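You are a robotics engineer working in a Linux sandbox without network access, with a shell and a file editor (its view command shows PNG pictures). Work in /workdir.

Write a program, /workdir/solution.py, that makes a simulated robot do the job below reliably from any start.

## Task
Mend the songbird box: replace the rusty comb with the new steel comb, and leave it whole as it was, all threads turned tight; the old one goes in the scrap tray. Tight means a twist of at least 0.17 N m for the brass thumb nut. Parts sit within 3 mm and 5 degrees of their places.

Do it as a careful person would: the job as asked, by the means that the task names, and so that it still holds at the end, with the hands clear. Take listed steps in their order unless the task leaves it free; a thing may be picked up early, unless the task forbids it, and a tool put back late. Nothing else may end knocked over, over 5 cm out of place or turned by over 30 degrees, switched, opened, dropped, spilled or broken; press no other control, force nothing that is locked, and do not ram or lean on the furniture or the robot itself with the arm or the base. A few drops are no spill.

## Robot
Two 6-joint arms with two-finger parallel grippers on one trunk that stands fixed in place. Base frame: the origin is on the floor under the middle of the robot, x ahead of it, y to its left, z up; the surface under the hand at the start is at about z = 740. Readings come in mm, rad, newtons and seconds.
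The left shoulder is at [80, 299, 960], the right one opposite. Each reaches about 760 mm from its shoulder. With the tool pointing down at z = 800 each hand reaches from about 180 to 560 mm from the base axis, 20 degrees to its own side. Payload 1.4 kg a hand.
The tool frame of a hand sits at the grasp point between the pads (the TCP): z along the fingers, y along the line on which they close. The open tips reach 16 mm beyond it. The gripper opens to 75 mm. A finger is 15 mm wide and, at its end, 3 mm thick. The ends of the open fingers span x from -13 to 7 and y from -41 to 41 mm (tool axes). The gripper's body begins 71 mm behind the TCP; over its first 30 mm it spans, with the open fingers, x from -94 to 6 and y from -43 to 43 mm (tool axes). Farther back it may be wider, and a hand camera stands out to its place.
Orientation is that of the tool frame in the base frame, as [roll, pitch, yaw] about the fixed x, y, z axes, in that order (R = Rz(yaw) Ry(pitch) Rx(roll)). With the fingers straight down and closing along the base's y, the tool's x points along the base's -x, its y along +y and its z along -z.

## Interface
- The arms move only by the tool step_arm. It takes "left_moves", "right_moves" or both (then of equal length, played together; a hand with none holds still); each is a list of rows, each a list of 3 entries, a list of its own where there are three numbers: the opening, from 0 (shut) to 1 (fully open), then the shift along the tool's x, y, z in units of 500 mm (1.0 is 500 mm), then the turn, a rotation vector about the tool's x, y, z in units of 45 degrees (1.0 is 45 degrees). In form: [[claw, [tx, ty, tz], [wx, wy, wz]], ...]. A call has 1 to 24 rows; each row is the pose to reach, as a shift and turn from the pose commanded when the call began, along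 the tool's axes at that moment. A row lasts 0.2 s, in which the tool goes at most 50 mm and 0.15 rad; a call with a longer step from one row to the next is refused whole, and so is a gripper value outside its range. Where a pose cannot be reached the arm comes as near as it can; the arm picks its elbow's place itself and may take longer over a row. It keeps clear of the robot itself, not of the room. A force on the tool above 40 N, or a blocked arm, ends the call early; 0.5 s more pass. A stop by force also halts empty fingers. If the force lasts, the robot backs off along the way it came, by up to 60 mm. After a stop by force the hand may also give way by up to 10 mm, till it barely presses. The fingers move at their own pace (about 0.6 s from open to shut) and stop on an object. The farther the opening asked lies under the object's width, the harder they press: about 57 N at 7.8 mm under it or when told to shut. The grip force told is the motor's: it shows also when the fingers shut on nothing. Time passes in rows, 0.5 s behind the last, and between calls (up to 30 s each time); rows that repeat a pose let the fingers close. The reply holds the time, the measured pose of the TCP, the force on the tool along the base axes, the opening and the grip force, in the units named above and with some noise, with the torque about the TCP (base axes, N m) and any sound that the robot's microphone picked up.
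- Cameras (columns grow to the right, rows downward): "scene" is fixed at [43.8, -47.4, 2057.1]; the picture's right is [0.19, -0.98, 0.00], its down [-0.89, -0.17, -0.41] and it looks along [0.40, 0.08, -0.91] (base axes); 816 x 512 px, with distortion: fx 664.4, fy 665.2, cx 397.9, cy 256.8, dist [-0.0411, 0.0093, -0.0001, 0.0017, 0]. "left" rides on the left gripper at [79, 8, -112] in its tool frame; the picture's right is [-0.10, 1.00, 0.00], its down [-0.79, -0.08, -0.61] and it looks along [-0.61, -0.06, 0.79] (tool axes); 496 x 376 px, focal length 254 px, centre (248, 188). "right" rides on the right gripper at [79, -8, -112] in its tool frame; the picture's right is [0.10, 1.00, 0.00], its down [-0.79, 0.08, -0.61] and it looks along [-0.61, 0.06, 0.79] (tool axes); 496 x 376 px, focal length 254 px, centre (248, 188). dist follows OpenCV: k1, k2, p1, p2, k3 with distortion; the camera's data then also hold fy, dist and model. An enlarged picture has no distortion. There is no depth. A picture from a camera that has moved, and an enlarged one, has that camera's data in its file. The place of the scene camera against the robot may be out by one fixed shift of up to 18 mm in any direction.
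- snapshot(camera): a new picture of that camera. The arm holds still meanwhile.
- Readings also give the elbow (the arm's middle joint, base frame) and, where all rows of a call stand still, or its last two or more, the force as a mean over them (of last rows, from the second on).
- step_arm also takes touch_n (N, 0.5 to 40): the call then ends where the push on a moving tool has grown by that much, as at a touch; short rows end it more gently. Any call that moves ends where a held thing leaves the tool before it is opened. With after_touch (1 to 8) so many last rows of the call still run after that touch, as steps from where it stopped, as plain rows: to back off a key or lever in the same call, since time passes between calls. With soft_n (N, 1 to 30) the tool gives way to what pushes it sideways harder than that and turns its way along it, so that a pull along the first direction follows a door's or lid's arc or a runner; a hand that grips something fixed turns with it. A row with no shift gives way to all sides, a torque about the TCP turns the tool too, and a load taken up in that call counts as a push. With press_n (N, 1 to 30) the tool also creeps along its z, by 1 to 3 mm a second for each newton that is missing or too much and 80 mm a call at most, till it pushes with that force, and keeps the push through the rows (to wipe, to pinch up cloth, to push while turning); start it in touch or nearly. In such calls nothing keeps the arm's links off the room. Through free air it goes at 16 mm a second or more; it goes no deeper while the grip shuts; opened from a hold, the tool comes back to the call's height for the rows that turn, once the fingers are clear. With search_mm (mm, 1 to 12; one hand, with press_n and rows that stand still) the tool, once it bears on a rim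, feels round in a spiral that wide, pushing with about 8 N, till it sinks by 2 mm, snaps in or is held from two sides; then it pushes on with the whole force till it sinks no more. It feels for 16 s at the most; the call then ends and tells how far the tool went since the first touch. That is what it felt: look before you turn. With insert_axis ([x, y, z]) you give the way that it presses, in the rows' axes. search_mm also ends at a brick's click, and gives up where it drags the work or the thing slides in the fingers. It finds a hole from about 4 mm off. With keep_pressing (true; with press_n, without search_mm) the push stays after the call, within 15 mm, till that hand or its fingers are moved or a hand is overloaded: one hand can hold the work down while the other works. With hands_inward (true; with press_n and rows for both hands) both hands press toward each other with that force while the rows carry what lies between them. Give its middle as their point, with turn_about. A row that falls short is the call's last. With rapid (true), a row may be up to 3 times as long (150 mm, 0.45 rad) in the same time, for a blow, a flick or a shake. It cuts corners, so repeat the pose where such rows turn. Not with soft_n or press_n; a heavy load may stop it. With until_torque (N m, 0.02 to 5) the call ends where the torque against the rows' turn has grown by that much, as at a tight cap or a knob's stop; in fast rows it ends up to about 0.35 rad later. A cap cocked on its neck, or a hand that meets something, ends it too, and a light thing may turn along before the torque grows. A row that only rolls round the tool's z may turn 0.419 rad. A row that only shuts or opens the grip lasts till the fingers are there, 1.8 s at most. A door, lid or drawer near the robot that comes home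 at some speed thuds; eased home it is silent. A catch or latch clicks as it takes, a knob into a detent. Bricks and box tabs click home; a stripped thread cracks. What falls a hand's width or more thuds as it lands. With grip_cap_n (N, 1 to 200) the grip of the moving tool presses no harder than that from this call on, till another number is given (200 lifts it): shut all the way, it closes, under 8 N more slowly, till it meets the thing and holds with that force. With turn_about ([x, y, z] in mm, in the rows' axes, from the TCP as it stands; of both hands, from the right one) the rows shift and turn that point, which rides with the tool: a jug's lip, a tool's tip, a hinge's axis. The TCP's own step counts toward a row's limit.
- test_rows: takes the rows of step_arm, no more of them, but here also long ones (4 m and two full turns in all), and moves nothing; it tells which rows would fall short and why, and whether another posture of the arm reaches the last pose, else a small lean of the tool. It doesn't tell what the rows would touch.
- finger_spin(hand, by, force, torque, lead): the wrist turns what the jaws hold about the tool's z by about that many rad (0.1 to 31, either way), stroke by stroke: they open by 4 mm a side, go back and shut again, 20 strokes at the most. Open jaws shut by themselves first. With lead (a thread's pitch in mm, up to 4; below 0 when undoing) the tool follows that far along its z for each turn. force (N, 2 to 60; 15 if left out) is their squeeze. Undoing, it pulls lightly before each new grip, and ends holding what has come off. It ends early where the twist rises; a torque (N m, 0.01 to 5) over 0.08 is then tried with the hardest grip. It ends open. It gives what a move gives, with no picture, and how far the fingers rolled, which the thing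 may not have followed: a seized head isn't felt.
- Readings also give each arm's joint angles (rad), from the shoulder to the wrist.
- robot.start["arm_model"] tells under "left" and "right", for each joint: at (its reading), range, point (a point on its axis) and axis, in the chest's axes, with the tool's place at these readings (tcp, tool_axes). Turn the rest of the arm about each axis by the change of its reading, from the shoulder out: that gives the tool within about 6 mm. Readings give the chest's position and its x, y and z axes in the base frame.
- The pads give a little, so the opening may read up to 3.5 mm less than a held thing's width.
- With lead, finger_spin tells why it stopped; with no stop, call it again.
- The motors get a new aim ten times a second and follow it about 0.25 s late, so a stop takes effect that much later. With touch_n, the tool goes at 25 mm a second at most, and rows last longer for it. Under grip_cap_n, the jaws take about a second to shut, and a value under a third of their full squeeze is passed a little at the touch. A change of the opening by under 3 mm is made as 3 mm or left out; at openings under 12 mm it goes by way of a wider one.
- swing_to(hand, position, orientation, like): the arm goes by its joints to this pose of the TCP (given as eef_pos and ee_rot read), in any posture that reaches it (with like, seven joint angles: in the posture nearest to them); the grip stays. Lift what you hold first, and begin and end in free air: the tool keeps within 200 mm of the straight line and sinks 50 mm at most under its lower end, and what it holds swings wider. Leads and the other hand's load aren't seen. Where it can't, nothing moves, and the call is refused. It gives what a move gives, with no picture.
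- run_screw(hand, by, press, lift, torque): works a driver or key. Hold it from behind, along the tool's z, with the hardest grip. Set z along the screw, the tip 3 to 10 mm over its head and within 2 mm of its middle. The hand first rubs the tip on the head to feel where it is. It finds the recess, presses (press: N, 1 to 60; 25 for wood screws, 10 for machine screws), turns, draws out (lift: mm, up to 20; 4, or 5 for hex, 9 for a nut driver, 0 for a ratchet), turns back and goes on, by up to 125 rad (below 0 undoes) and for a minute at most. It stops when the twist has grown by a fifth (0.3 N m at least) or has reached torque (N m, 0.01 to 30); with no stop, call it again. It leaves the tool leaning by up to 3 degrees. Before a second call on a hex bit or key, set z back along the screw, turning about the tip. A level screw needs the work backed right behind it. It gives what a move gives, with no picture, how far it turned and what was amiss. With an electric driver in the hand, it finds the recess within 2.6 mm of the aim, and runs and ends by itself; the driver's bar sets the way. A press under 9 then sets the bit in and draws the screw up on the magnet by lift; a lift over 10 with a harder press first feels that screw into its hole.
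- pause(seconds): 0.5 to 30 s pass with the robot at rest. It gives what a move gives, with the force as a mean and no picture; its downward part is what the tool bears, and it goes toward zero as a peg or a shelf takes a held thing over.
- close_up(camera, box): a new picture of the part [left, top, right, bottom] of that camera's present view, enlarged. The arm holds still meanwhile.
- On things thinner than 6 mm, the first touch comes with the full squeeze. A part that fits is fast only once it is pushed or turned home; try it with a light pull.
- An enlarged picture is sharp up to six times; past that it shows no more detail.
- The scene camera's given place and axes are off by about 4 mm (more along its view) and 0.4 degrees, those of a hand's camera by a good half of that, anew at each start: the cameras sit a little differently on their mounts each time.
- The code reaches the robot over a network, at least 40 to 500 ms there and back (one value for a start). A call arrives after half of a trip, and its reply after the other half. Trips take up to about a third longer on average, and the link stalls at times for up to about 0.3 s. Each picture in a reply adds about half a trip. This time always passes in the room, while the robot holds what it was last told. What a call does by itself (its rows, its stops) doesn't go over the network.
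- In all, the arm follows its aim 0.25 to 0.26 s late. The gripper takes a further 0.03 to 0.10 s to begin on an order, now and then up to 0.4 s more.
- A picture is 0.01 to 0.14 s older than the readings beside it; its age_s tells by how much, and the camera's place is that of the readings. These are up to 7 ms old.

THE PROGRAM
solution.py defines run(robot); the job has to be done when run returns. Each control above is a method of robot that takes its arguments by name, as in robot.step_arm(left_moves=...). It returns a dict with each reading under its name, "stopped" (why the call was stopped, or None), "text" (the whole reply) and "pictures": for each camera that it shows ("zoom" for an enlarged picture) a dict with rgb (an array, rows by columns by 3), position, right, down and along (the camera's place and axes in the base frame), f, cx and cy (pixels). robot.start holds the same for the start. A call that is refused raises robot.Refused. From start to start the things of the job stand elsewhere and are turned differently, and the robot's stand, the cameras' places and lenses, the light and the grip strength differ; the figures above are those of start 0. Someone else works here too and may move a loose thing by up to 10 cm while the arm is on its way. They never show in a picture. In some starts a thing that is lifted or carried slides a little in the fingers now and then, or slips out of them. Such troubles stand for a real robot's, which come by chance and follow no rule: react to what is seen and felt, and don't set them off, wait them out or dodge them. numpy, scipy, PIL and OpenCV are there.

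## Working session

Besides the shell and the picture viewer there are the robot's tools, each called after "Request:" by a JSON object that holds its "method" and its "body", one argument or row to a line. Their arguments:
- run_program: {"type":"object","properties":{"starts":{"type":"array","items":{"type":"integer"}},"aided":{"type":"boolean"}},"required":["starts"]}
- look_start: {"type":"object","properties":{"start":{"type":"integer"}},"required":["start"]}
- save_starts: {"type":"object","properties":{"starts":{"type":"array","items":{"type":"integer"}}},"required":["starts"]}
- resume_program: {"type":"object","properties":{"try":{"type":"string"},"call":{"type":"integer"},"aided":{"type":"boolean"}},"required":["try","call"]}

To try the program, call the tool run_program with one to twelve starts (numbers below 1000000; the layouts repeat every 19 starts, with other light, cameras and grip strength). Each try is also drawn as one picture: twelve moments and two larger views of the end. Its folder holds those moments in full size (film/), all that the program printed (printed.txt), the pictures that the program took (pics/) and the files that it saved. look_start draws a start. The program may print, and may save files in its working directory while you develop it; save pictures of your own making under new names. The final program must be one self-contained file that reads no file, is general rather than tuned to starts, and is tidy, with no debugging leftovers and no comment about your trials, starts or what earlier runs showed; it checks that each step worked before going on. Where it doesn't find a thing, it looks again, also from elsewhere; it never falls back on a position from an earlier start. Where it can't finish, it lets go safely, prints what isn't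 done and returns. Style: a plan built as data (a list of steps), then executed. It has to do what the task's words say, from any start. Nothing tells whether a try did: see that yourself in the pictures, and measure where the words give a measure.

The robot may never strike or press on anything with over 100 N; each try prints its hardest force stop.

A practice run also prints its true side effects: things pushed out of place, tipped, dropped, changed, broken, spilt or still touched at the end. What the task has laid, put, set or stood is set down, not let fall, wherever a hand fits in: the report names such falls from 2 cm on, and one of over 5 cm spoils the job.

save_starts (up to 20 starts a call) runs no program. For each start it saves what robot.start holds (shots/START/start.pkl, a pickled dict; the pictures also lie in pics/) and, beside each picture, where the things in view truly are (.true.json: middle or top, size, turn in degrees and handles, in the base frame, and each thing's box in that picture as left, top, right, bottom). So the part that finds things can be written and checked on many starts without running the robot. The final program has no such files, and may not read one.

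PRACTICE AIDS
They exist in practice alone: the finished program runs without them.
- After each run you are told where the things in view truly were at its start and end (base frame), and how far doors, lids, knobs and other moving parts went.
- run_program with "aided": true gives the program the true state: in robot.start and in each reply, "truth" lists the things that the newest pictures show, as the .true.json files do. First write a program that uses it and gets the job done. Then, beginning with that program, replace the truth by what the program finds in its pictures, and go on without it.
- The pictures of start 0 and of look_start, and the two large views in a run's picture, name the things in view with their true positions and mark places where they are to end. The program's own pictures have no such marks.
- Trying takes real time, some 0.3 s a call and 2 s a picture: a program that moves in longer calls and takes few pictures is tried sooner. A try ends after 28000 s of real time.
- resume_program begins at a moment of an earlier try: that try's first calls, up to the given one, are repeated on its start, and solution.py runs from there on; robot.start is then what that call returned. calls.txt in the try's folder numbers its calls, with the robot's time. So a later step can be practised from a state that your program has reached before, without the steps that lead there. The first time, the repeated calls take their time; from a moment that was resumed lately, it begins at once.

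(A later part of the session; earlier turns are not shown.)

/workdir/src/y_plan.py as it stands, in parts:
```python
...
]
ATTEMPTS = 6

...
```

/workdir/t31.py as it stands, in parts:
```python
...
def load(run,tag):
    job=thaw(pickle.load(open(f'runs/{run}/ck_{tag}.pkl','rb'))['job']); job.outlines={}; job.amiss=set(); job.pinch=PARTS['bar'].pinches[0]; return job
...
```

```bash
cd /workdir && cat src/z_dev.py dev.sh build.sh summ.py; echo ------; cat t26.py; echo -----; cat t31.py; echo ----; cat e10.py
```

```text
import pickle, os, sys, time, traceback
np.set_printoptions(precision=2,suppress=True,linewidth=170)
SIX=np.array([1,1,1,DEG,DEG,DEG])
def realtime():
    open('.t','w').write('x'); return os.stat('.t').st_mtime
class Rec:
    "dev only: logs every call"
    def __init__(s,robot,n=0):
        s.r=robot; s.start=robot.start; s.Refused=robot.Refused; s.n=n
        s.L=[('start',{},s.strip(s.start),None)]; s.n=n; s.f=open('dbg.txt','w'); s.np=0; s.t0=realtime(); s.fits=[]; s.truth={}
        s.note(s.start)
    def note(s,r):
        if r.get('truth'): s.last_truth=r['truth']
        for t in r.get('truth') or []: s.truth[t['name']]=t
    def strip(s,r):
        d={k:v for k,v in r.items() if k!='pictures'}; d['pics']={c:{**{k:v for k,v in p.items() if k!='rgb'}} for c,p in r.get('pictures',{}).items()}; return d
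    def __getattr__(s,name):
        def call(**kw):
            s.n+=1
            r=getattr(s.r,name)(**kw); s.note(r)
            s.L.append((name if name not in('snapshot','close_up') else 'snap',kw,s.strip(r),None))
            if 'left_eef_pos' in r:
                extra=[l for l in r['text'].split('\n') if not l.startswith(('left_','right_','chest','t:','left joints','right joints'))]
                o={k:v for k,v in kw.items() if not k.endswith('_moves') and k not in('rapid','grip_cap_n')}
                s.log(f"#{s.n} {len(kw.get('left_moves',kw.get('right_moves',[])))}r {o or ''} t={r['t']:.0f} p={r['left_eef_pos']} F={np.round(r.get('left_mean force',r['left_contact_force']),1).tolist()} Tz={r['left_ft_torque'][2]} w={r['left_gripper_width']} {' | '.join(extra)}")
            else: s.np+=1
            return r
        return call
    def log(s,*a): print(*a,file=s.f,flush=True)
    def save(s):
        pickle.dump(s.L,open('log.pkl','wb')); pickle.dump(freeze(s.fits),open('fits.pkl','wb'))
def freeze(o,memo=None):
    memo={} if memo is None else memo
    if isinstance(o,Rec): return ('@robot',)
    if isinstance(o,Pinch): return {'@pinch':list(o)}
    if id(o) in memo: return memo[id(o)][0]
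    if isinstance(o,dict):
        d={}; memo[id(o)]=(d,o); d.update({k:freeze(v,memo) for k,v in o.items() if k not in('reply','cache','tone','tensor')}); return d
    if isinstance(o,(list,tuple)): return type(o)(freeze(v,memo) for v in o)
    if globals().get(type(o).__name__) is type(o) and hasattr(o,'__dict__'):
        d={'@':type(o).__name__}; memo[id(o)]=(d,o); d['v']=freeze(o.__dict__,memo); return d
    return o
def thaw(o,robot=None,memo=None):
    memo={} if memo is None else memo
    if isinstance(o,tuple) and len(o)==1 and isinstance(o[0],str) and o[0]=='@robot': return robot
    if id(o) in memo: return memo[id(o)]
    if isinstance(o,dict) and '@pinch' in o: return Pinch(*o['@pinch'])
    if isinstance(o,dict) and '@' in o:
        x=object.__new__(globals()[o['@']]); memo[id(o)]=x; x.__dict__.update(thaw(o['v'],robot,memo)); return x
    if isinstance(o,dict):
        d={}; memo[id(o)]=d; d.update({k:thaw(v,robot,memo) for k,v in o.items()}); return d
    if isinstance(o,(list,tuple)): return type(o)(thaw(v,robot,memo) for v in o)
    return o
REC=[None]
def log(*a): REC[0].log(*a)
_view=Arm.view
def _v(self,*a,**k):
    v=_view(self,*a,**k); v.index=REC[0].np-1; return v
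def _wrapfit(cls,name):
    f=getattr(cls,name)
    def g(self,*a,**k):
        r=f(self,*a,**k); F=r
        if isinstance(F,Fit):
            what=a[0] if a and isinstance(a[0],str) else self.held
            log(f"  {name} {what} fit{len(REC[0].fits)} pic{[getattr(v,'index',-1) for v in F.views]} share={F.share:.2f} n={F.count} d={as_nudge(inv(F.guess)@F.T)/SIX}")
            REC[0].fits.append(dict(what=what,views=[(getattr(v,'index',-1),v.mount) for v in F.views],width=self.arm.width,shape=F.shape,others=F.others,guess=F.guess,prior=F.prior,T=F.T,hand=self.arm.T))
        else: log(f"  {name} {[x for x in a if isinstance(x,(str,int,float))]} -> {r}")
        return r
    setattr(cls,name,g)
def txt(T): return f'({T[0,3]:.0f},{T[1,3]:.0f},{T[2,3]:.0f},{heading(T):.0f}|{lean(T):.0f})'
def dev_run(robot,steps,resume=None,until=None):
    Arm.view=_v
    for n in ('sight','inspect','learn_camera','lower'): _wrapfit(Job,n)
    for n in ('parking','tray_spot'):
        def g(self,*a,f=getattr(Job,n),n=n):
            t=time.process_time(); r=f(self,*a); log(f"  {n} -> {txt(r)} hand {facing(r@inv(self.hold if n=='parking' else a[0])):.0f} {time.process_time()-t:.1f}s"); return r
        setattr(Job,n,g)
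    first=0
    if resume:
        ck=pickle.load(open(f'/workdir/runs/{resume[0]}/ck_{resume[1]}.pkl','rb'))
        rec=REC[0]=Rec(robot,ck['n']); job=thaw(ck['job'],rec); first=int(str(resume[1]).split('r')[0]); job.outlines={}; job.__dict__.setdefault('amiss',set()); job.__dict__.setdefault('pinch',PARTS[job.held or 'bar'].pinches[0])
    else:
        rec=REC[0]=Rec(robot); job=Job(rec)
    now=[first]; rcv=Job.recover
    def ck(tag,text):
        job.outlines={}; pickle.dump(dict(n=rec.n,job=freeze(job)),open(f'ck_{tag}.pkl','wb'))
        log(f"== step {tag} at call {rec.n} real {realtime()-rec.t0:.0f}s cpu {time.process_time():.0f}s: {text}")
    def recover(self,afresh=False): ck(f'{now[0]}r{rec.n}','recover'); rcv(self,afresh)
    Job.recover=recover
    try:
        if resume and 'r' in str(resume[1]):
            try: job.recover()
            except Trouble as e: log('!! TROUBLE',e)
        for i,step in list(enumerate(steps))[first:until]:
            now[0]=i; ck(i,step[0])
            if not attempt(job,*step):
                job.stand_down(); print('NOT DONE',step[0]); break
        else: ck(i+1,'end'); print('done')
    except Exception:
        log(traceback.format_exc()); print(traceback.format_exc()[-600:])
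    finally: rec.save()
# sh dev.sh [RESUME tuple] [until]
cd /workdir; cat src/[a-y]_*.py src/z_dev.py > solution.py; echo "def run(robot): dev_run(robot,PLAN,${1:-None},${2:-None})" >> solution.py; python -c "import ast;ast.parse(open('solution.py').read())"
cd /workdir; cat src/[a-y]_*.py | grep -v '#dev$' > solution.py; python -c "import ast;ast.parse(open('solution.py').read())"
"summ.py RUNNO : troubles and near misses of a batch"
import sys,glob,re
for d in sorted(glob.glob(f'runs/{sys.argv[1]}_start*')):
    L=open(d+'/dbg.txt').read().split('\n'); step=''; out=[]; tz=[]; hs=0
    for i,l in enumerate(L):
        if l.startswith('== step'): step=l.split()[2]; last=l
        if 'TROUBLE' in l or 'Traceback' in l or 'out of reach' in l or re.search('heard: (?!pop|snap)',l) or ('stopped' in l and 'torque grew' not in l):
            out.append(f'  [{step}] '+re.sub(r' F=.*? w=',' w=',l)[:190])
        m=re.match(r'  (sight|inspect) (.*) fit(\d+).*share=([\d.]+) n=(\d+) d=\[(.*)\]',l)
        if m:
            v=[float(x) for x in m[6].split()]
            if float(m[4])<0.48 or (m[1]=='inspect' and (max(map(abs,v[:3]))>2.5 or max(map(abs,v[3:]))>2.5)): out.append(f'  [{step}] {l.strip()[:130]}')
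        if 'heard: snap' in l: tz.append('snap@'+re.search(r'F=\[.*, (.*?)\]',l)[1])
        if 'heard: pop' in l: tz.append('pop@'+re.search(r'F=\[.*, (.*?)\]',l)[1])
        if 'torque grew' in l:
            t=[re.search(r'Tz=(\S+)',x)[1] for x in L[i+1:i+12] if x.startswith('#')]; w=[float(re.search(r' w=(\S+)',x)[1]) for x in L[i+1:i+12] if x.startswith('#')]
            k=next((j for j,x in enumerate(w) if x>28),len(w)); tz.append('T'+'/'.join(t[:k]))
    print(d[5:],last[8:45],*tz); print(*out[:int(sys.argv[2]) if len(sys.argv)>2 else 14],sep='\n') if out else None
------
"identify on logged true sights of upright lying parts (first look of each approach / after set-down)"
import sys,glob,os,re
os.environ['OMP_NUM_THREADS']=os.environ['OPENBLAS_NUM_THREADS']='1'
sys.path.insert(0,'.')
import solution as S
from solution import *
import dv
cv2.setNumThreads(1)
S.log=lambda *a:None
def go(run):
    out=[]; d='runs/'+run
    if not os.path.exists(d+'/fits.pkl'): return []
    L=pickle.load(open(d+'/log.pkl','rb')); T=open(d+'/dbg.txt').read(); calls={a:int(b) for a,b in re.findall(r'== step (\S+) at call (\d+)',T)}; order=list(calls)
    for tag,name in (('11','steel comb'),('12','bar'),('13','far nut'),('14','near nut'),('16','bird'),('15','cover'),('17','dome')):
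        if tag not in calls or order.index(tag)+1>=len(order) or 'r' in order[order.index(tag)+1]: continue
        job=thaw(pickle.load(open(d+f'/ck_{tag}.pkl','rb'))['job']); arm=job.arm; job.outlines={}; was=job.where(name); job.lose(name,was[:3,3])
        for i in range(calls[tag]+1,calls[tag]+12):
            n,kw,r,_=L[i]
            if n=='step_arm': arm.take(r)
            else:
                p=dv.Lazy(list(r['pics'].values())[0],run=run); view=View(p,arm.mount,gripper_bodies(arm.width)); arm.close_up=lambda *a:view
                f=job.identify(name,level(*was[:2,3]+5,TABLE)); W=f and arm.T@f.T
                out.append((name,run,f and round(f.merit,2),txt(was),f and txt(W),f and bool(np.linalg.norm(W[:3,3]-was[:3,3])<8 and lean(inv(was)@W)<8 and abs(wrap(heading(inv(was)@W),PARTS[name].symmetry or 1))<10))); break
    return out
if __name__=='__main__':
    import multiprocessing as mp
    with mp.Pool(2) as P: R=[x for o in P.map(go,[d[5:] for d in sorted(glob.glob('runs/02[56]_start*'))],1) for x in o]
    for n in PARTS:
        r=[x for x in R if x[0]==n]
        if r: print(n,len(r),'ok',sum(bool(x[-1]) for x in r),np.percentile([x[2] for x in r if x[-1]],[0,10,50,100]).round(2)); [print('   ',*x[1:]) for x in r if not x[-1]]
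-----
"t31.py NAME TAG N [box] : planner only, stand_up from random rests"
import sys,os,pickle,time,glob
os.environ['OMP_NUM_THREADS']=os.environ['OPENBLAS_NUM_THREADS']='1'
sys.path.insert(0,'.')
import solution as S
from solution import *
S.log=lambda *a:0
def load(run,tag):
    job=thaw(pickle.load(open(f'runs/{run}/ck_{tag}.pkl','rb'))['job']); job.outlines={}; job.amiss=set(); job.pinch=PARTS['bar'].pinches[0]; return job
def pb(h): return f"p{np.arctan2(-h[2,0],-h[2,2])/DEG:.0f} b{np.arcsin(h[2,1])/DEG:.0f}"
def settle(name,spot):
    part=PARTS[name]; l=lean(spot)
    if 'nut' in name: k=0 if l<65 else 1 if l<110 else 2
    elif name=='bird': k=0 if l<20 else 1 if spot[2,0]>0 else 2
    elif name=='dome': k=0 if l<45 else 1
    else: k=int(np.argmax([r[2,:3]@spot[2,:3] for r in part.rests]))
    up=part.rests[k][2,:3]
    if part.symmetry==0 and k==1: up=unit(spot[2,:3]*[1,1,0])
    if name=='bar': up=np.eye(3)[1+np.argmax(np.abs(spot[2,1:3]))]; up=up*np.sign(up@spot[2,:3])
    R=turning(spot[:3,:3]@up,UP)@spot[:3,:3]
    return pose((*apply(spot,part.middle)[:2],TABLE))@part.resting(R)
def trial(job,name,T):
    part=PARTS[name]; job.seated.pop(name,None); job.lying.add(name); job.places[name]=T; out=[]
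    for _ in range(5):
        if lean(job.where(name))<25 and not job.over_box(apply(job.where(name),part.middle)):
            g=job.choose_grasp(name); return g is not None,out+['pick' if g is not None else 'NO PICK']
        try:
            t=time.process_time(); g,job.pinch=job.righting_grasp(name); hand=job.where(name)@g; t1=time.process_time()-t
            out.append(f"[{lean(job.where(name)):.0f} w{job.pinch.width:.0f} {pb(hand)} f{wrap(facing(hand)-job.bearing(hand[:3,3])):.0f} {t1:.0f}s")
            job.carry(name,hand); t=time.process_time(); spot=job.parking(); h=spot@inv(job.hold)
            out.append(f"-> {lean(spot):.0f} {pb(h)} ({spot[0,3]:.0f},{spot[1,3]:.0f}) {time.process_time()-t:.0f}s]")
            job.held=None; job.lying.add(name); job.places[name]=settle(name,spot)
        except Trouble as e: return False,out+[str(e)]
    return False,out
if __name__=='__main__':
    name,tag,N=sys.argv[1],sys.argv[2],int(sys.argv[3]); rng=np.random.default_rng(1); ok=0
    runs=[f'026_start{n}' for n in (126,127,129,130,131,132,133,134,136)]
    for i in range(N):
        job=load(runs[i%len(runs)],tag); part=PARTS[name]; c=job.where(name)[:3,3].copy(); job.lying.discard(name); job.seated.pop(name,None)
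        while True:
            rest=part.rests[1+rng.integers(len(part.rests)-1)]
            T=level(*(c[:2]+rng.normal(size=2)*(30 if len(sys.argv)<5 else 70)),TABLE,rng.uniform(-180,180))@rest
            gap=job.gap(apply(T,box_points(part.low,part.high,8)))
            if gap>0.5 and T[0,3]>NEAR_EDGE+10: break
        r,out=trial(job,name,T); ok+=r
        print('ok ' if r else 'BAD',txt(T),f'gap {gap:.0f}',' '.join(out),flush=True)
    print(ok,'of',N)
----

# practice only: the whole plan, with parts let fall on the way to exercise the recovery
def told(name):
    key={'steel comb':'steel','rusty comb':'rusty','near nut':'nut','far nut':'nut'}.get(name,name)
    return [(t['name'][:14],np.round(t.get('centre',t.get('top',0))).tolist(),t.get('yaw'),t.get('tilt')) for t in REC[0].truth.values() if key in t['name'] and 'songbird' not in t['name']]
def run(robot):
    rng=np.random.default_rng(SEED+int(abs(robot.start['left_eef_pos'][0])*10)); armed=[None]
    chosen=set(rng.choice(POOL,COUNT,replace=False).tolist())
    travel=Job.travel; find=Job.find
    def trav(job,goal):
        arm=job.arm
        if job.held and armed[0]==job.held:
            armed[0]=None; way=goal[:2,3]-arm.T[:2,3]
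            if rng.random()<0.2: travel(job,raised(goal,rng.uniform(0,30)))
            else:
                up=raised(arm.T,rng.uniform(5,50)); arm.go(up,pace=15)
                T=pose((*unit(way)*rng.uniform(0,60),0))@up
                if job.clearance([T])>8: arm.go(T,pace=15)
            log('!! LET FALL',job.held,txt(arm.T@job.hold))
            arm.set_opening(arm.width+14); arm.set_opening(0); job.check()
        travel(job,goal)
    def fnd(job,name,side=0):
        find(job,name,side)
        if name in PARTS: log('!! FOUND',name,txt(job.where(name)),'mid',np.round(apply(job.where(name),PARTS[name].middle)),told(name))
    Job.travel=trav; Job.find=fnd
    def wrap_step(i,step):
        first=[True]
        def act(job,*a):
            if first[0] and i in chosen: armed[0]=a[0]
            first[0]=False; step[1](job,*a)
        return (step[0],act,*step[2:])
    print('falls at',sorted(chosen))
    dev_run(robot,[wrap_step(i,s) for i,s in enumerate(PLAN)],RESUME,None)
RESUME=None; SEED=0; POOL=list(range(4,18)); COUNT=3
```

```bash
cd /workdir && sed -i 's/^ATTEMPTS = 6/ATTEMPTS = 8/' src/y_plan.py && sh dev.sh && (time timeout 550 python t26.py) 2>&1 | tail -30
```

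```text
dome 12 ok 12 [0.56 0.62 0.72 0.8 ]
bird 18 ok 18 [0.52 0.61 0.66 0.72]
cover 18 ok 18 [0.53 0.61 0.67 0.72]
near nut 16 ok 16 [0.51 0.62 0.68 0.79]
far nut 18 ok 17 [0.56 0.62 0.67 0.8 ]
    026_start135 0.68 (346,-33,740,-4|0) (348,-33,757,89|180) False
bar 18 ok 18 [0.6  0.63 0.72 0.79]
steel comb 16 ok 15 [0.54 0.62 0.71 0.78]
    025_start125 0.66 (636,393,745,-169|18) (636,392,758,-171|163) False

real	2m25.317s
user	4m29.994s
sys	0m3.856s
```

```bash
cd /workdir && ls runs/025_start125 | head -50; grep -n "steel comb" runs/025_start125/dbg.txt | head -30; python - <<'E'
import json,glob
for f in sorted(glob.glob('shots/*/pics/*scene*.true.json'))[:20]:
    for t in json.load(open(f)) if isinstance(json.load(open(f)),list) else json.load(open(f)).get('things',[]):
        if 'steel' in t['name']: print(f.split('/')[1],{k:v for k,v in t.items() if k not in('box',)})
E
```

```text
calls.txt
ck_0.pkl
ck_1.pkl
ck_10.pkl
ck_11.pkl
ck_12.pkl
ck_13.pkl
ck_13r496.pkl
ck_14.pkl
ck_15.pkl
ck_16.pkl
ck_17.pkl
ck_18.pkl
ck_19.pkl
ck_2.pkl
ck_3.pkl
ck_4.pkl
ck_5.pkl
ck_6.pkl
ck_7.pkl
ck_8.pkl
ck_9.pkl
dbg.txt
film
film.png
fits.pkl
log.pkl
pics
printed.txt
solution.py
21:== step 2 at call 19 real 39s cpu 3s: find the steel comb
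26:  sight steel comb fit5 pic[12] share=0.78 n=434 d=[ 0.59 -0.6   0.48 -0.34 -0.16 -0.18]
396:== step 11 at call 392 real 895s cpu 33s: put the steel comb on
399:  sight steel comb fit64 pic[223] share=0.77 n=542 d=[ 0.23 -3.46 -0.93 -0.29 -0.16  0.09]
401:  sight steel comb fit65 pic[224] share=0.69 n=590 d=[ 0.26 -1.04 -0.14 -0.01 -0.05  0.06]
403:  sight steel comb fit66 pic[225] share=0.69 n=676 d=[ 0.28 -0.36 -0.88 -0.06 -0.05  0.04]
412:  inspect steel comb fit67 pic[226] share=0.60 n=443 d=[-0.17  0.27  0.26  0.25 -0.03 -0.15]
415:  inspect steel comb fit68 pic[227] share=0.63 n=412 d=[-0.5  -0.22 -0.26  0.26  0.26 -0.2 ]
422:  sight steel comb fit69 pic[228] share=0.76 n=471 d=[ 0.62  0.5  -0.42 -0.07 -0.13  0.05]
425:  sight steel comb fit70 pic[229] share=0.74 n=558 d=[-0.41 -0.99  0.39 -0.13 -0.24 -0.31]
427:  sight steel comb fit71 pic[230] share=0.74 n=573 d=[ 0.1  -0.18 -0.3   0.02 -0.14 -0.03]
429:  sight steel comb fit72 pic[231] share=0.73 n=568 d=[ 0.43  0.23 -0.07  0.06 -0.06  0.04]
435:  inspect steel comb fit73 pic[232] share=0.73 n=392 d=[ 0.09  0.03 -0.36  0.03 -0.14 -0.06]
439:  inspect steel comb fit74 pic[234, 235] share=0.62 n=594 d=[-1.39  0.07 -0.95 -0.21 -0.46  0.  ]
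443:  inspect steel comb fit76 pic[237, 238] share=0.66 n=574 d=[ 0.68  0.08 -0.93  0.15 -0.35  0.08]
461:    gauge steel comb share 0.81 n 603 [-0.05 -0.25 -0.6  -0.73 -0.5  -0.04]
0 {'name': 'steel comb', 'centre': [621.0, 390.0, 752.0], 'size': [41.0, 78.0, 13.0], 'yaw': -130.0, 'tilt': 0, 'foot_top_z': [746.0, 759.0]}
1 {'name': 'steel comb', 'centre': [655.0, 306.0, 746.0], 'size': [41.0, 78.0, 13.0], 'yaw': 74.0, 'tilt': 0, 'foot_top_z': [740.0, 753.0]}
10 {'name': 'steel comb', 'centre': [597.0, 347.0, 756.0], 'size': [41.0, 78.0, 13.0], 'yaw': 83.0, 'tilt': 11, 'foot_top_z': [746.0, 766.0]}
1010 {'name': 'steel comb', 'centre': [631.0, 363.0, 752.0], 'size': [41.0, 78.0, 13.0], 'yaw': 15.0, 'tilt': 0, 'foot_top_z': [746.0, 759.0]}
11 {'name': 'steel comb', 'centre': [642.0, 402.0, 758.0], 'size': [41.0, 78.0, 13.0], 'yaw': 101.0, 'tilt': 18, 'foot_top_z': [746.0, 771.0]}
12 {'name': 'steel comb', 'centre': [583.0, 485.0, 752.0], 'size': [41.0, 78.0, 13.0], 'yaw': 157.0, 'tilt': 0, 'foot_top_z': [746.0, 759.0]}
13 {'name': 'steel comb', 'centre': [576.0, 364.0, 756.0], 'size': [41.0, 78.0, 13.0], 'yaw': -18.0, 'tilt': 8, 'foot_top_z': [745.0, 766.0]}
14 {'name': 'steel comb', 'centre': [595.0, 500.0, 752.0], 'size': [41.0, 78.0, 13.0], 'yaw': -114.0, 'tilt': 8, 'foot_top_z': [740.0, 764.0]}
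15 {'name': 'steel comb', 'centre': [579.0, 433.0, 756.0], 'size': [41.0, 78.0, 13.0], 'yaw': 45.0, 'tilt': 11, 'foot_top_z': [746.0, 767.0]}
16 {'name': 'steel comb', 'centre': [531.0, 407.0, 757.0], 'size': [41.0, 78.0, 13.0], 'yaw': -36.0, 'tilt': 10, 'foot_top_z': [744.0, 769.0]}
17 {'name': 'steel comb', 'centre': [682.0, 463.0, 749.0], 'size': [41.0, 78.0, 13.0], 'yaw': 78.0, 'tilt': 6, 'foot_top_z': [739.0, 760.0]}
18 {'name': 'steel comb', 'centre': [592.0, 410.0, 758.0], 'size': [41.0, 78.0, 13.0], 'yaw': 157.0, 'tilt': 9, 'foot_top_z': [745.0, 771.0]}
19 {'name': 'steel comb', 'centre': [621.0, 390.0, 752.0], 'size': [41.0, 78.0, 13.0], 'yaw': -130.0, 'tilt': 0, 'foot_top_z': [746.0, 759.0]}
2 {'name': 'steel comb', 'centre': [617.0, 384.0, 754.0], 'size': [41.0, 78.0, 13.0], 'yaw': -50.0, 'tilt': 11, 'foot_top_z': [740.0, 768.0]}
20 {'name': 'steel comb', 'centre': [655.0, 306.0, 746.0], 'size': [41.0, 78.0, 13.0], 'yaw': 74.0, 'tilt': 0, 'foot_top_z': [740.0, 753.0]}
21 {'name': 'steel comb', 'centre': [617.0, 384.0, 754.0], 'size': [41.0, 78.0, 13.0], 'yaw': -50.0, 'tilt': 11, 'foot_top_z': [740.0, 768.0]}
3 {'name': 'steel comb', 'centre': [631.0, 363.0, 752.0], 'size': [41.0, 78.0, 13.0], 'yaw': 15.0, 'tilt': 0, 'foot_top_z': [746.0, 759.0]}
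38 {'name': 'steel comb', 'centre': [621.0, 390.0, 752.0], 'size': [41.0, 78.0, 13.0], 'yaw': -130.0, 'tilt': 0, 'foot_top_z': [746.0, 759.0]}
4 {'name': 'steel comb', 'centre': [519.0, 401.0, 752.0], 'size': [41.0, 78.0, 13.0], 'yaw': 47.0, 'tilt': 0, 'foot_top_z': [746.0, 759.0]}
5 {'name': 'steel comb', 'centre': [610.0, 407.0, 752.0], 'size': [41.0, 78.0, 13.0], 'yaw': -10.0, 'tilt': 0, 'foot_top_z': [746.0, 759.0]}
```

Request:
{"method": "run_program", "body": {
  "starts": [138,139,140,141,142,143,144,145,146,147,148,149]
}}

```text
start 138: the program ran to its end; ended at 1387 s after 988 calls; force stops 0; side effects: none; picture: runs/032_start138/film.png
truly, at the start (base frame, mm): songbird box middle [480.0, 190.0, 800.0], turned -90.0 degrees; steel comb middle [610.0, 407.0, 752.0], turned -10.0 degrees; walnut cover middle [480.0, 190.0, 808.0], turned -90.0 degrees; clear dome middle [480.0, 190.0, 882.0], turned -90.0 degrees; yellow bird middle [480.0, 194.0, 871.0], turned -90.0 degrees; scrap tray top [551.0, -12.0, 744.0], turned -86.0 degrees; scrap tray middle [551.0, -12.0, 751.0], turned -86.0 degrees; spares board middle [572.0, 435.0, 746.0], turned -102.0 degrees
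truly, at the end (base frame, mm): songbird box middle [480.0, 190.0, 800.0], turned -90.0 degrees; walnut cover middle [479.0, 190.0, 808.0], turned -90.0 degrees; clear dome middle [480.0, 191.0, 882.0], turned -89.0 degrees; yellow bird middle [480.0, 194.0, 871.0], turned -89.0 degrees; rusty comb middle [550.0, -12.0, 750.0], turned -123.0 degrees; scrap tray top [551.0, -12.0, 744.0], turned -86.0 degrees; spares board middle [573.0, 436.0, 746.0], turned -102.0 degrees
put the dome on: the dome does not sit in its place
done

start 139: the program ran to its end; ended at 1283 s after 661 calls; force stops 0; side effects: none; picture: runs/032_start139/film.png
truly, at the start (base frame, mm): songbird box middle [530.0, 140.0, 800.0], turned -90.0 degrees; steel comb middle [581.0, 341.0, 752.0], turned 143.0 degrees; walnut cover middle [530.0, 140.0, 808.0], turned -90.0 degrees; clear dome middle [530.0, 140.0, 882.0], turned -90.0 degrees; yellow bird middle [530.0, 144.0, 871.0], turned -90.0 degrees; scrap tray top [623.0, -35.0, 744.0], turned -90.0 degrees; spares board middle [617.0, 374.0, 746.0], turned -98.0 degrees; scrap tray middle [623.0, -35.0, 751.0], turned -90.0 degrees
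truly, at the end (base frame, mm): songbird box middle [531.0, 140.0, 800.0], turned -90.0 degrees; walnut cover middle [530.0, 141.0, 808.0], turned -90.0 degrees; clear dome middle [531.0, 141.0, 882.0], turned -90.0 degrees; yellow bird middle [531.0, 144.0, 871.0], turned -88.0 degrees; rusty comb middle [621.0, -36.0, 750.0], turned -122.0 degrees; scrap tray top [623.0, -35.0, 744.0], turned -90.0 degrees; spares board middle [617.0, 374.0, 746.0], turned -98.0 degrees
done

start 140: the program ran to its end; ended at 1454 s after 787 calls; force stops 0; side effects: none; picture: runs/032_start140/film.png
truly, at the start (base frame, mm): songbird box middle [530.0, 140.0, 800.0], turned -90.0 degrees; steel comb middle [611.0, 379.0, 752.0], turned -68.0 degrees; walnut cover middle [530.0, 140.0, 808.0], turned -90.0 degrees; clear dome middle [530.0, 140.0, 882.0], turned -90.0 degrees; yellow bird middle [530.0, 144.0, 871.0], turned -90.0 degrees; scrap tray top [586.0, -66.0, 744.0], turned -97.0 degrees; scrap tray middle [586.0, -66.0, 751.0], turned -97.0 degrees
truly, at the end (base frame, mm): songbird box middle [530.0, 140.0, 800.0], turned -90.0 degrees; walnut cover middle [529.0, 141.0, 808.0], turned -90.0 degrees; clear dome middle [530.0, 140.0, 882.0], turned -91.0 degrees; yellow bird middle [530.0, 144.0, 871.0], turned -89.0 degrees; rusty comb middle [581.0, -65.0, 750.0], turned -123.0 degrees; scrap tray top [586.0, -66.0, 744.0], turned -97.0 degrees; spares board middle [664.0, 389.0, 746.0], turned -114.0 degrees
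put the rusty comb in the scrap tray: the rusty comb slipped out of the fingers
put the rusty comb in the scrap tray: the rusty comb is not where it was
done

start 141: the program ran to its end; ended at 1090 s after 716 calls; force stops 0; side effects: none; picture: runs/032_start141/film.png
truly, at the start (base frame, mm): songbird box middle [530.0, 140.0, 800.0], turned -90.0 degrees; steel comb middle [635.0, 339.0, 750.0], turned -130.0 degrees; walnut cover middle [530.0, 140.0, 808.0], turned -90.0 degrees; clear dome middle [530.0, 140.0, 882.0], turned -90.0 degrees; yellow bird middle [530.0, 144.0, 871.0], turned -90.0 degrees; scrap tray top [605.0, -65.0, 744.0], turned -96.0 degrees; spares board middle [601.0, 400.0, 746.0], turned -77.0 degrees; scrap tray middle [605.0, -65.0, 751.0], turned -96.0 degrees
truly, at the end (base frame, mm): songbird box middle [530.0, 140.0, 800.0], turned -90.0 degrees; walnut cover middle [528.0, 141.0, 808.0], turned -90.0 degrees; clear dome middle [529.0, 141.0, 882.0], turned -90.0 degrees; yellow bird middle [530.0, 144.0, 871.0], turned -88.0 degrees; rusty comb middle [604.0, -67.0, 750.0], turned -123.0 degrees; scrap tray top [605.0, -65.0, 744.0], turned -96.0 degrees; spares board middle [601.0, 400.0, 746.0], turned -77.0 degrees
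done

start 142: the program ran to its end; ended at 1137 s after 993 calls; force stops 0; side effects: none; picture: runs/032_start142/film.png
truly, at the start (base frame, mm): songbird box middle [480.0, 240.0, 800.0], turned -90.0 degrees; steel comb middle [636.0, 504.0, 752.0], turned 59.0 degrees; walnut cover middle [480.0, 240.0, 808.0], turned -90.0 degrees; clear dome middle [480.0, 240.0, 882.0], turned -90.0 degrees; yellow bird middle [480.0, 244.0, 871.0], turned -90.0 degrees; scrap tray top [567.0, 57.0, 744.0], turned -102.0 degrees; spares board middle [587.0, 465.0, 746.0], turned -114.0 degrees; scrap tray middle [567.0, 57.0, 751.0], turned -102.0 degrees
truly, at the end (base frame, mm): songbird box middle [479.0, 241.0, 800.0], turned -91.0 degrees; walnut cover middle [478.0, 242.0, 808.0], turned -90.0 degrees; clear dome middle [479.0, 241.0, 882.0], turned -90.0 degrees; yellow bird middle [479.0, 245.0, 871.0], turned -88.0 degrees; rusty comb middle [564.0, 57.0, 750.0], turned -116.0 degrees; scrap tray top [567.0, 57.0, 744.0], turned -102.0 degrees; spares board middle [587.0, 465.0, 746.0], turned -114.0 degrees
turn the far nut on tight: the far nut is not where it was
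done

start 143: the program ran to its end; ended at 1570 s after 897 calls; force stops 0; side effects: none; picture: runs/032_start143/film.png
truly, at the start (base frame, mm): songbird box middle [530.0, 140.0, 800.0], turned -90.0 degrees; steel comb middle [597.0, 347.0, 756.0], turned 83.0 degrees; walnut cover middle [530.0, 140.0, 808.0], turned -90.0 degrees; clear dome middle [530.0, 140.0, 882.0], turned -90.0 degrees; yellow bird middle [530.0, 144.0, 871.0], turned -90.0 degrees; scrap tray top [601.0, -75.0, 744.0], turned -95.0 degrees; scrap tray middle [601.0, -75.0, 751.0], turned -95.0 degrees; spares board middle [617.0, 362.0, 746.0], turned -95.0 degrees
truly, at the end (base frame, mm): songbird box middle [530.0, 140.0, 800.0], turned -90.0 degrees; walnut cover middle [529.0, 141.0, 808.0], turned -90.0 degrees; clear dome middle [530.0, 141.0, 882.0], turned -91.0 degrees; yellow bird middle [530.0, 144.0, 871.0], turned -89.0 degrees; rusty comb middle [599.0, -75.0, 750.0], turned -125.0 degrees; scrap tray top [601.0, -75.0, 744.0], turned -95.0 degrees; spares board middle [617.0, 362.0, 746.0], turned -95.0 degrees
put the steel comb on: the steel comb slipped out of the fingers
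turn the near nut on tight: the near nut slipped out of the fingers
turn the near nut on tight: the near nut slipped out of the fingers
turn the near nut on tight: the near nut slipped out of the fingers
done

start 144: the program ran to its end; ended at 559 s after 320 calls; force stops 0; side effects: wm bar is still touched; picture: runs/032_start144/film.png
truly, at the start (base frame, mm): songbird box middle [530.0, 190.0, 800.0], turned -90.0 degrees; steel comb middle [642.0, 402.0, 758.0], turned 101.0 degrees; walnut cover middle [530.0, 190.0, 808.0], turned -90.0 degrees; clear dome middle [530.0, 190.0, 882.0], turned -90.0 degrees; yellow bird middle [530.0, 194.0, 871.0], turned -90.0 degrees; scrap tray top [593.0, -24.0, 744.0], turned -99.0 degrees; scrap tray middle [593.0, -24.0, 751.0], turned -99.0 degrees; spares board middle [632.0, 410.0, 746.0], turned -93.0 degrees
truly, at the end (base frame, mm): songbird box middle [529.0, 190.0, 800.0], turned -90.0 degrees; steel comb middle [642.0, 402.0, 758.0], turned 101.0 degrees; clamp bar middle [313.0, 400.0, 982.0], turned -90.0 degrees; walnut cover middle [345.0, -55.0, 782.0], turned -146.0 degrees; clear dome middle [352.0, 149.0, 788.0], turned -119.0 degrees; brass thumb nut middle [379.0, 269.0, 747.0], turned -78.0 degrees; brass thumb nut middle [404.0, 418.0, 747.0], turned -50.0 degrees; yellow bird middle [432.0, 357.0, 760.0], turned 10.0 degrees; rusty comb middle [529.0, 235.0, 787.0], turned -90.0 degrees; scrap tray top [593.0, -24.0, 744.0], turned -99.0 degrees; spares board middle [632.0, 410.0, 746.0], turned -93.0 degrees
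take the bar off: there is no room to put the bar down
take the bar off: there is no room to put the bar down
take the bar off: there is no room to put the bar down
take the bar off: there is no room to put the bar down
take the bar off: there is no room to put the bar down
take the bar off: there is no room to put the bar down
take the bar off: there is no room to put the bar down
take the bar off: there is no room to put the bar down
NOT DONE take the bar off

start 145: the program ran to its end; ended at 1473 s after 915 calls; force stops 0; side effects: none; picture: runs/032_start145/film.png
truly, at the start (base frame, mm): songbird box middle [480.0, 240.0, 800.0], turned -90.0 degrees; steel comb middle [583.0, 485.0, 752.0], turned 157.0 degrees; walnut cover middle [480.0, 240.0, 808.0], turned -90.0 degrees; clear dome middle [480.0, 240.0, 882.0], turned -90.0 degrees; yellow bird middle [480.0, 244.0, 871.0], turned -90.0 degrees; scrap tray top [557.0, 21.0, 744.0], turned -79.0 degrees; spares board middle [527.0, 449.0, 746.0], turned -104.0 degrees; scrap tray middle [557.0, 21.0, 751.0], turned -79.0 degrees
truly, at the end (base frame, mm): songbird box middle [480.0, 240.0, 800.0], turned -90.0 degrees; walnut cover middle [479.0, 240.0, 808.0], turned -90.0 degrees; clear dome middle [480.0, 240.0, 882.0], turned -88.0 degrees; yellow bird middle [480.0, 244.0, 871.0], turned -88.0 degrees; rusty comb middle [561.0, 20.0, 750.0], turned -119.0 degrees; scrap tray top [557.0, 21.0, 744.0], turned -79.0 degrees; spares board middle [524.0, 450.0, 746.0], turned -103.0 degrees
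done

start 146: the program ran to its end; ended at 1071 s after 643 calls; force stops 0; side effects: none; picture: runs/032_start146/film.png
truly, at the start (base frame, mm): songbird box middle [530.0, 140.0, 800.0], turned -90.0 degrees; steel comb middle [576.0, 364.0, 756.0], turned -18.0 degrees; walnut cover middle [530.0, 140.0, 808.0], turned -90.0 degrees; clear dome middle [530.0, 140.0, 882.0], turned -90.0 degrees; yellow bird middle [530.0, 144.0, 871.0], turned -90.0 degrees; scrap tray top [605.0, -73.0, 744.0], turned -76.0 degrees; spares board middle [615.0, 370.0, 746.0], turned -98.0 degrees; scrap tray middle [605.0, -73.0, 751.0], turned -76.0 degrees
truly, at the end (base frame, mm): songbird box middle [531.0, 140.0, 800.0], turned -90.0 degrees; walnut cover middle [531.0, 140.0, 808.0], turned -90.0 degrees; clear dome middle [532.0, 140.0, 882.0], turned -89.0 degrees; yellow bird middle [530.0, 144.0, 871.0], turned -88.0 degrees; rusty comb middle [604.0, -73.0, 750.0], turned -125.0 degrees; scrap tray top [605.0, -73.0, 744.0], turned -76.0 degrees; spares board middle [615.0, 370.0, 746.0], turned -98.0 degrees
done

start 147: the program ran to its end; ended at 1678 s after 883 calls; force stops 0; side effects: none; picture: runs/032_start147/film.png
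truly, at the start (base frame, mm): songbird box middle [530.0, 190.0, 800.0], turned -90.0 degrees; steel comb middle [595.0, 500.0, 752.0], turned -114.0 degrees; walnut cover middle [530.0, 190.0, 808.0], turned -90.0 degrees; clear dome middle [530.0, 190.0, 882.0], turned -90.0 degrees; yellow bird middle [530.0, 194.0, 871.0], turned -90.0 degrees; scrap tray top [607.0, 1.0, 744.0], turned -90.0 degrees; scrap tray middle [607.0, 1.0, 751.0], turned -90.0 degrees
truly, at the end (base frame, mm): songbird box middle [530.0, 191.0, 800.0], turned -90.0 degrees; walnut cover middle [529.0, 190.0, 808.0], turned -90.0 degrees; clear dome middle [530.0, 190.0, 882.0], turned -90.0 degrees; yellow bird middle [530.0, 194.0, 871.0], turned -89.0 degrees; rusty comb middle [605.0, 0.0, 750.0], turned -118.0 degrees; scrap tray top [607.0, 1.0, 744.0], turned -90.0 degrees; spares board middle [615.0, 447.0, 746.0], turned -76.0 degrees
take the far nut off: the far nut slipped out of the fingers
take the far nut off: the far nut lies where the fingers can't take it
take the far nut off: the far nut lies where the fingers can't take it
take the far nut off: the far nut lies where the fingers can't take it
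take the far nut off: the far nut is not where it was
put the steel comb on: the steel comb slipped out of the fingers
done

start 148: the program ran to its end; ended at 1556 s after 1016 calls; force stops 0; side effects: none; picture: runs/032_start148/film.png
truly, at the start (base frame, mm): songbird box middle [530.0, 190.0, 800.0], turned -90.0 degrees; steel comb middle [579.0, 433.0, 756.0], turned 45.0 degrees; walnut cover middle [530.0, 190.0, 808.0], turned -90.0 degrees; clear dome middle [530.0, 190.0, 882.0], turned -90.0 degrees; yellow bird middle [530.0, 194.0, 871.0], turned -90.0 degrees; scrap tray top [622.0, 15.0, 744.0], turned -93.0 degrees; scrap tray middle [622.0, 15.0, 751.0], turned -93.0 degrees
truly, at the end (base frame, mm): songbird box middle [530.0, 191.0, 800.0], turned -90.0 degrees; walnut cover middle [530.0, 190.0, 808.0], turned -90.0 degrees; clear dome middle [531.0, 190.0, 882.0], turned -90.0 degrees; yellow bird middle [530.0, 194.0, 871.0], turned -88.0 degrees; rusty comb middle [624.0, 14.0, 750.0], turned -116.0 degrees; scrap tray top [622.0, 15.0, 744.0], turned -93.0 degrees; spares board middle [609.0, 444.0, 746.0], turned -77.0 degrees
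done

start 149: the program ran to its end; ended at 1212 s after 901 calls; force stops 0; side effects: none; picture: runs/032_start149/film.png
truly, at the start (base frame, mm): songbird box middle [480.0, 190.0, 800.0], turned -90.0 degrees; steel comb middle [531.0, 407.0, 757.0], turned -36.0 degrees; walnut cover middle [480.0, 190.0, 808.0], turned -90.0 degrees; clear dome middle [480.0, 190.0, 882.0], turned -90.0 degrees; yellow bird middle [480.0, 194.0, 871.0], turned -90.0 degrees; scrap tray top [546.0, -18.0, 744.0], turned -80.0 degrees; scrap tray middle [546.0, -18.0, 751.0], turned -80.0 degrees; spares board middle [569.0, 423.0, 746.0], turned -99.0 degrees
truly, at the end (base frame, mm): songbird box middle [480.0, 190.0, 800.0], turned -90.0 degrees; walnut cover middle [478.0, 192.0, 808.0], turned -90.0 degrees; clear dome middle [479.0, 192.0, 882.0], turned -90.0 degrees; yellow bird middle [479.0, 194.0, 871.0], turned -89.0 degrees; rusty comb middle [543.0, -18.0, 750.0], turned -123.0 degrees; scrap tray top [546.0, -18.0, 744.0], turned -80.0 degrees; spares board middle [569.0, 423.0, 746.0], turned -99.0 degrees
take the cover off: the cover slipped out of the fingers
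done
```

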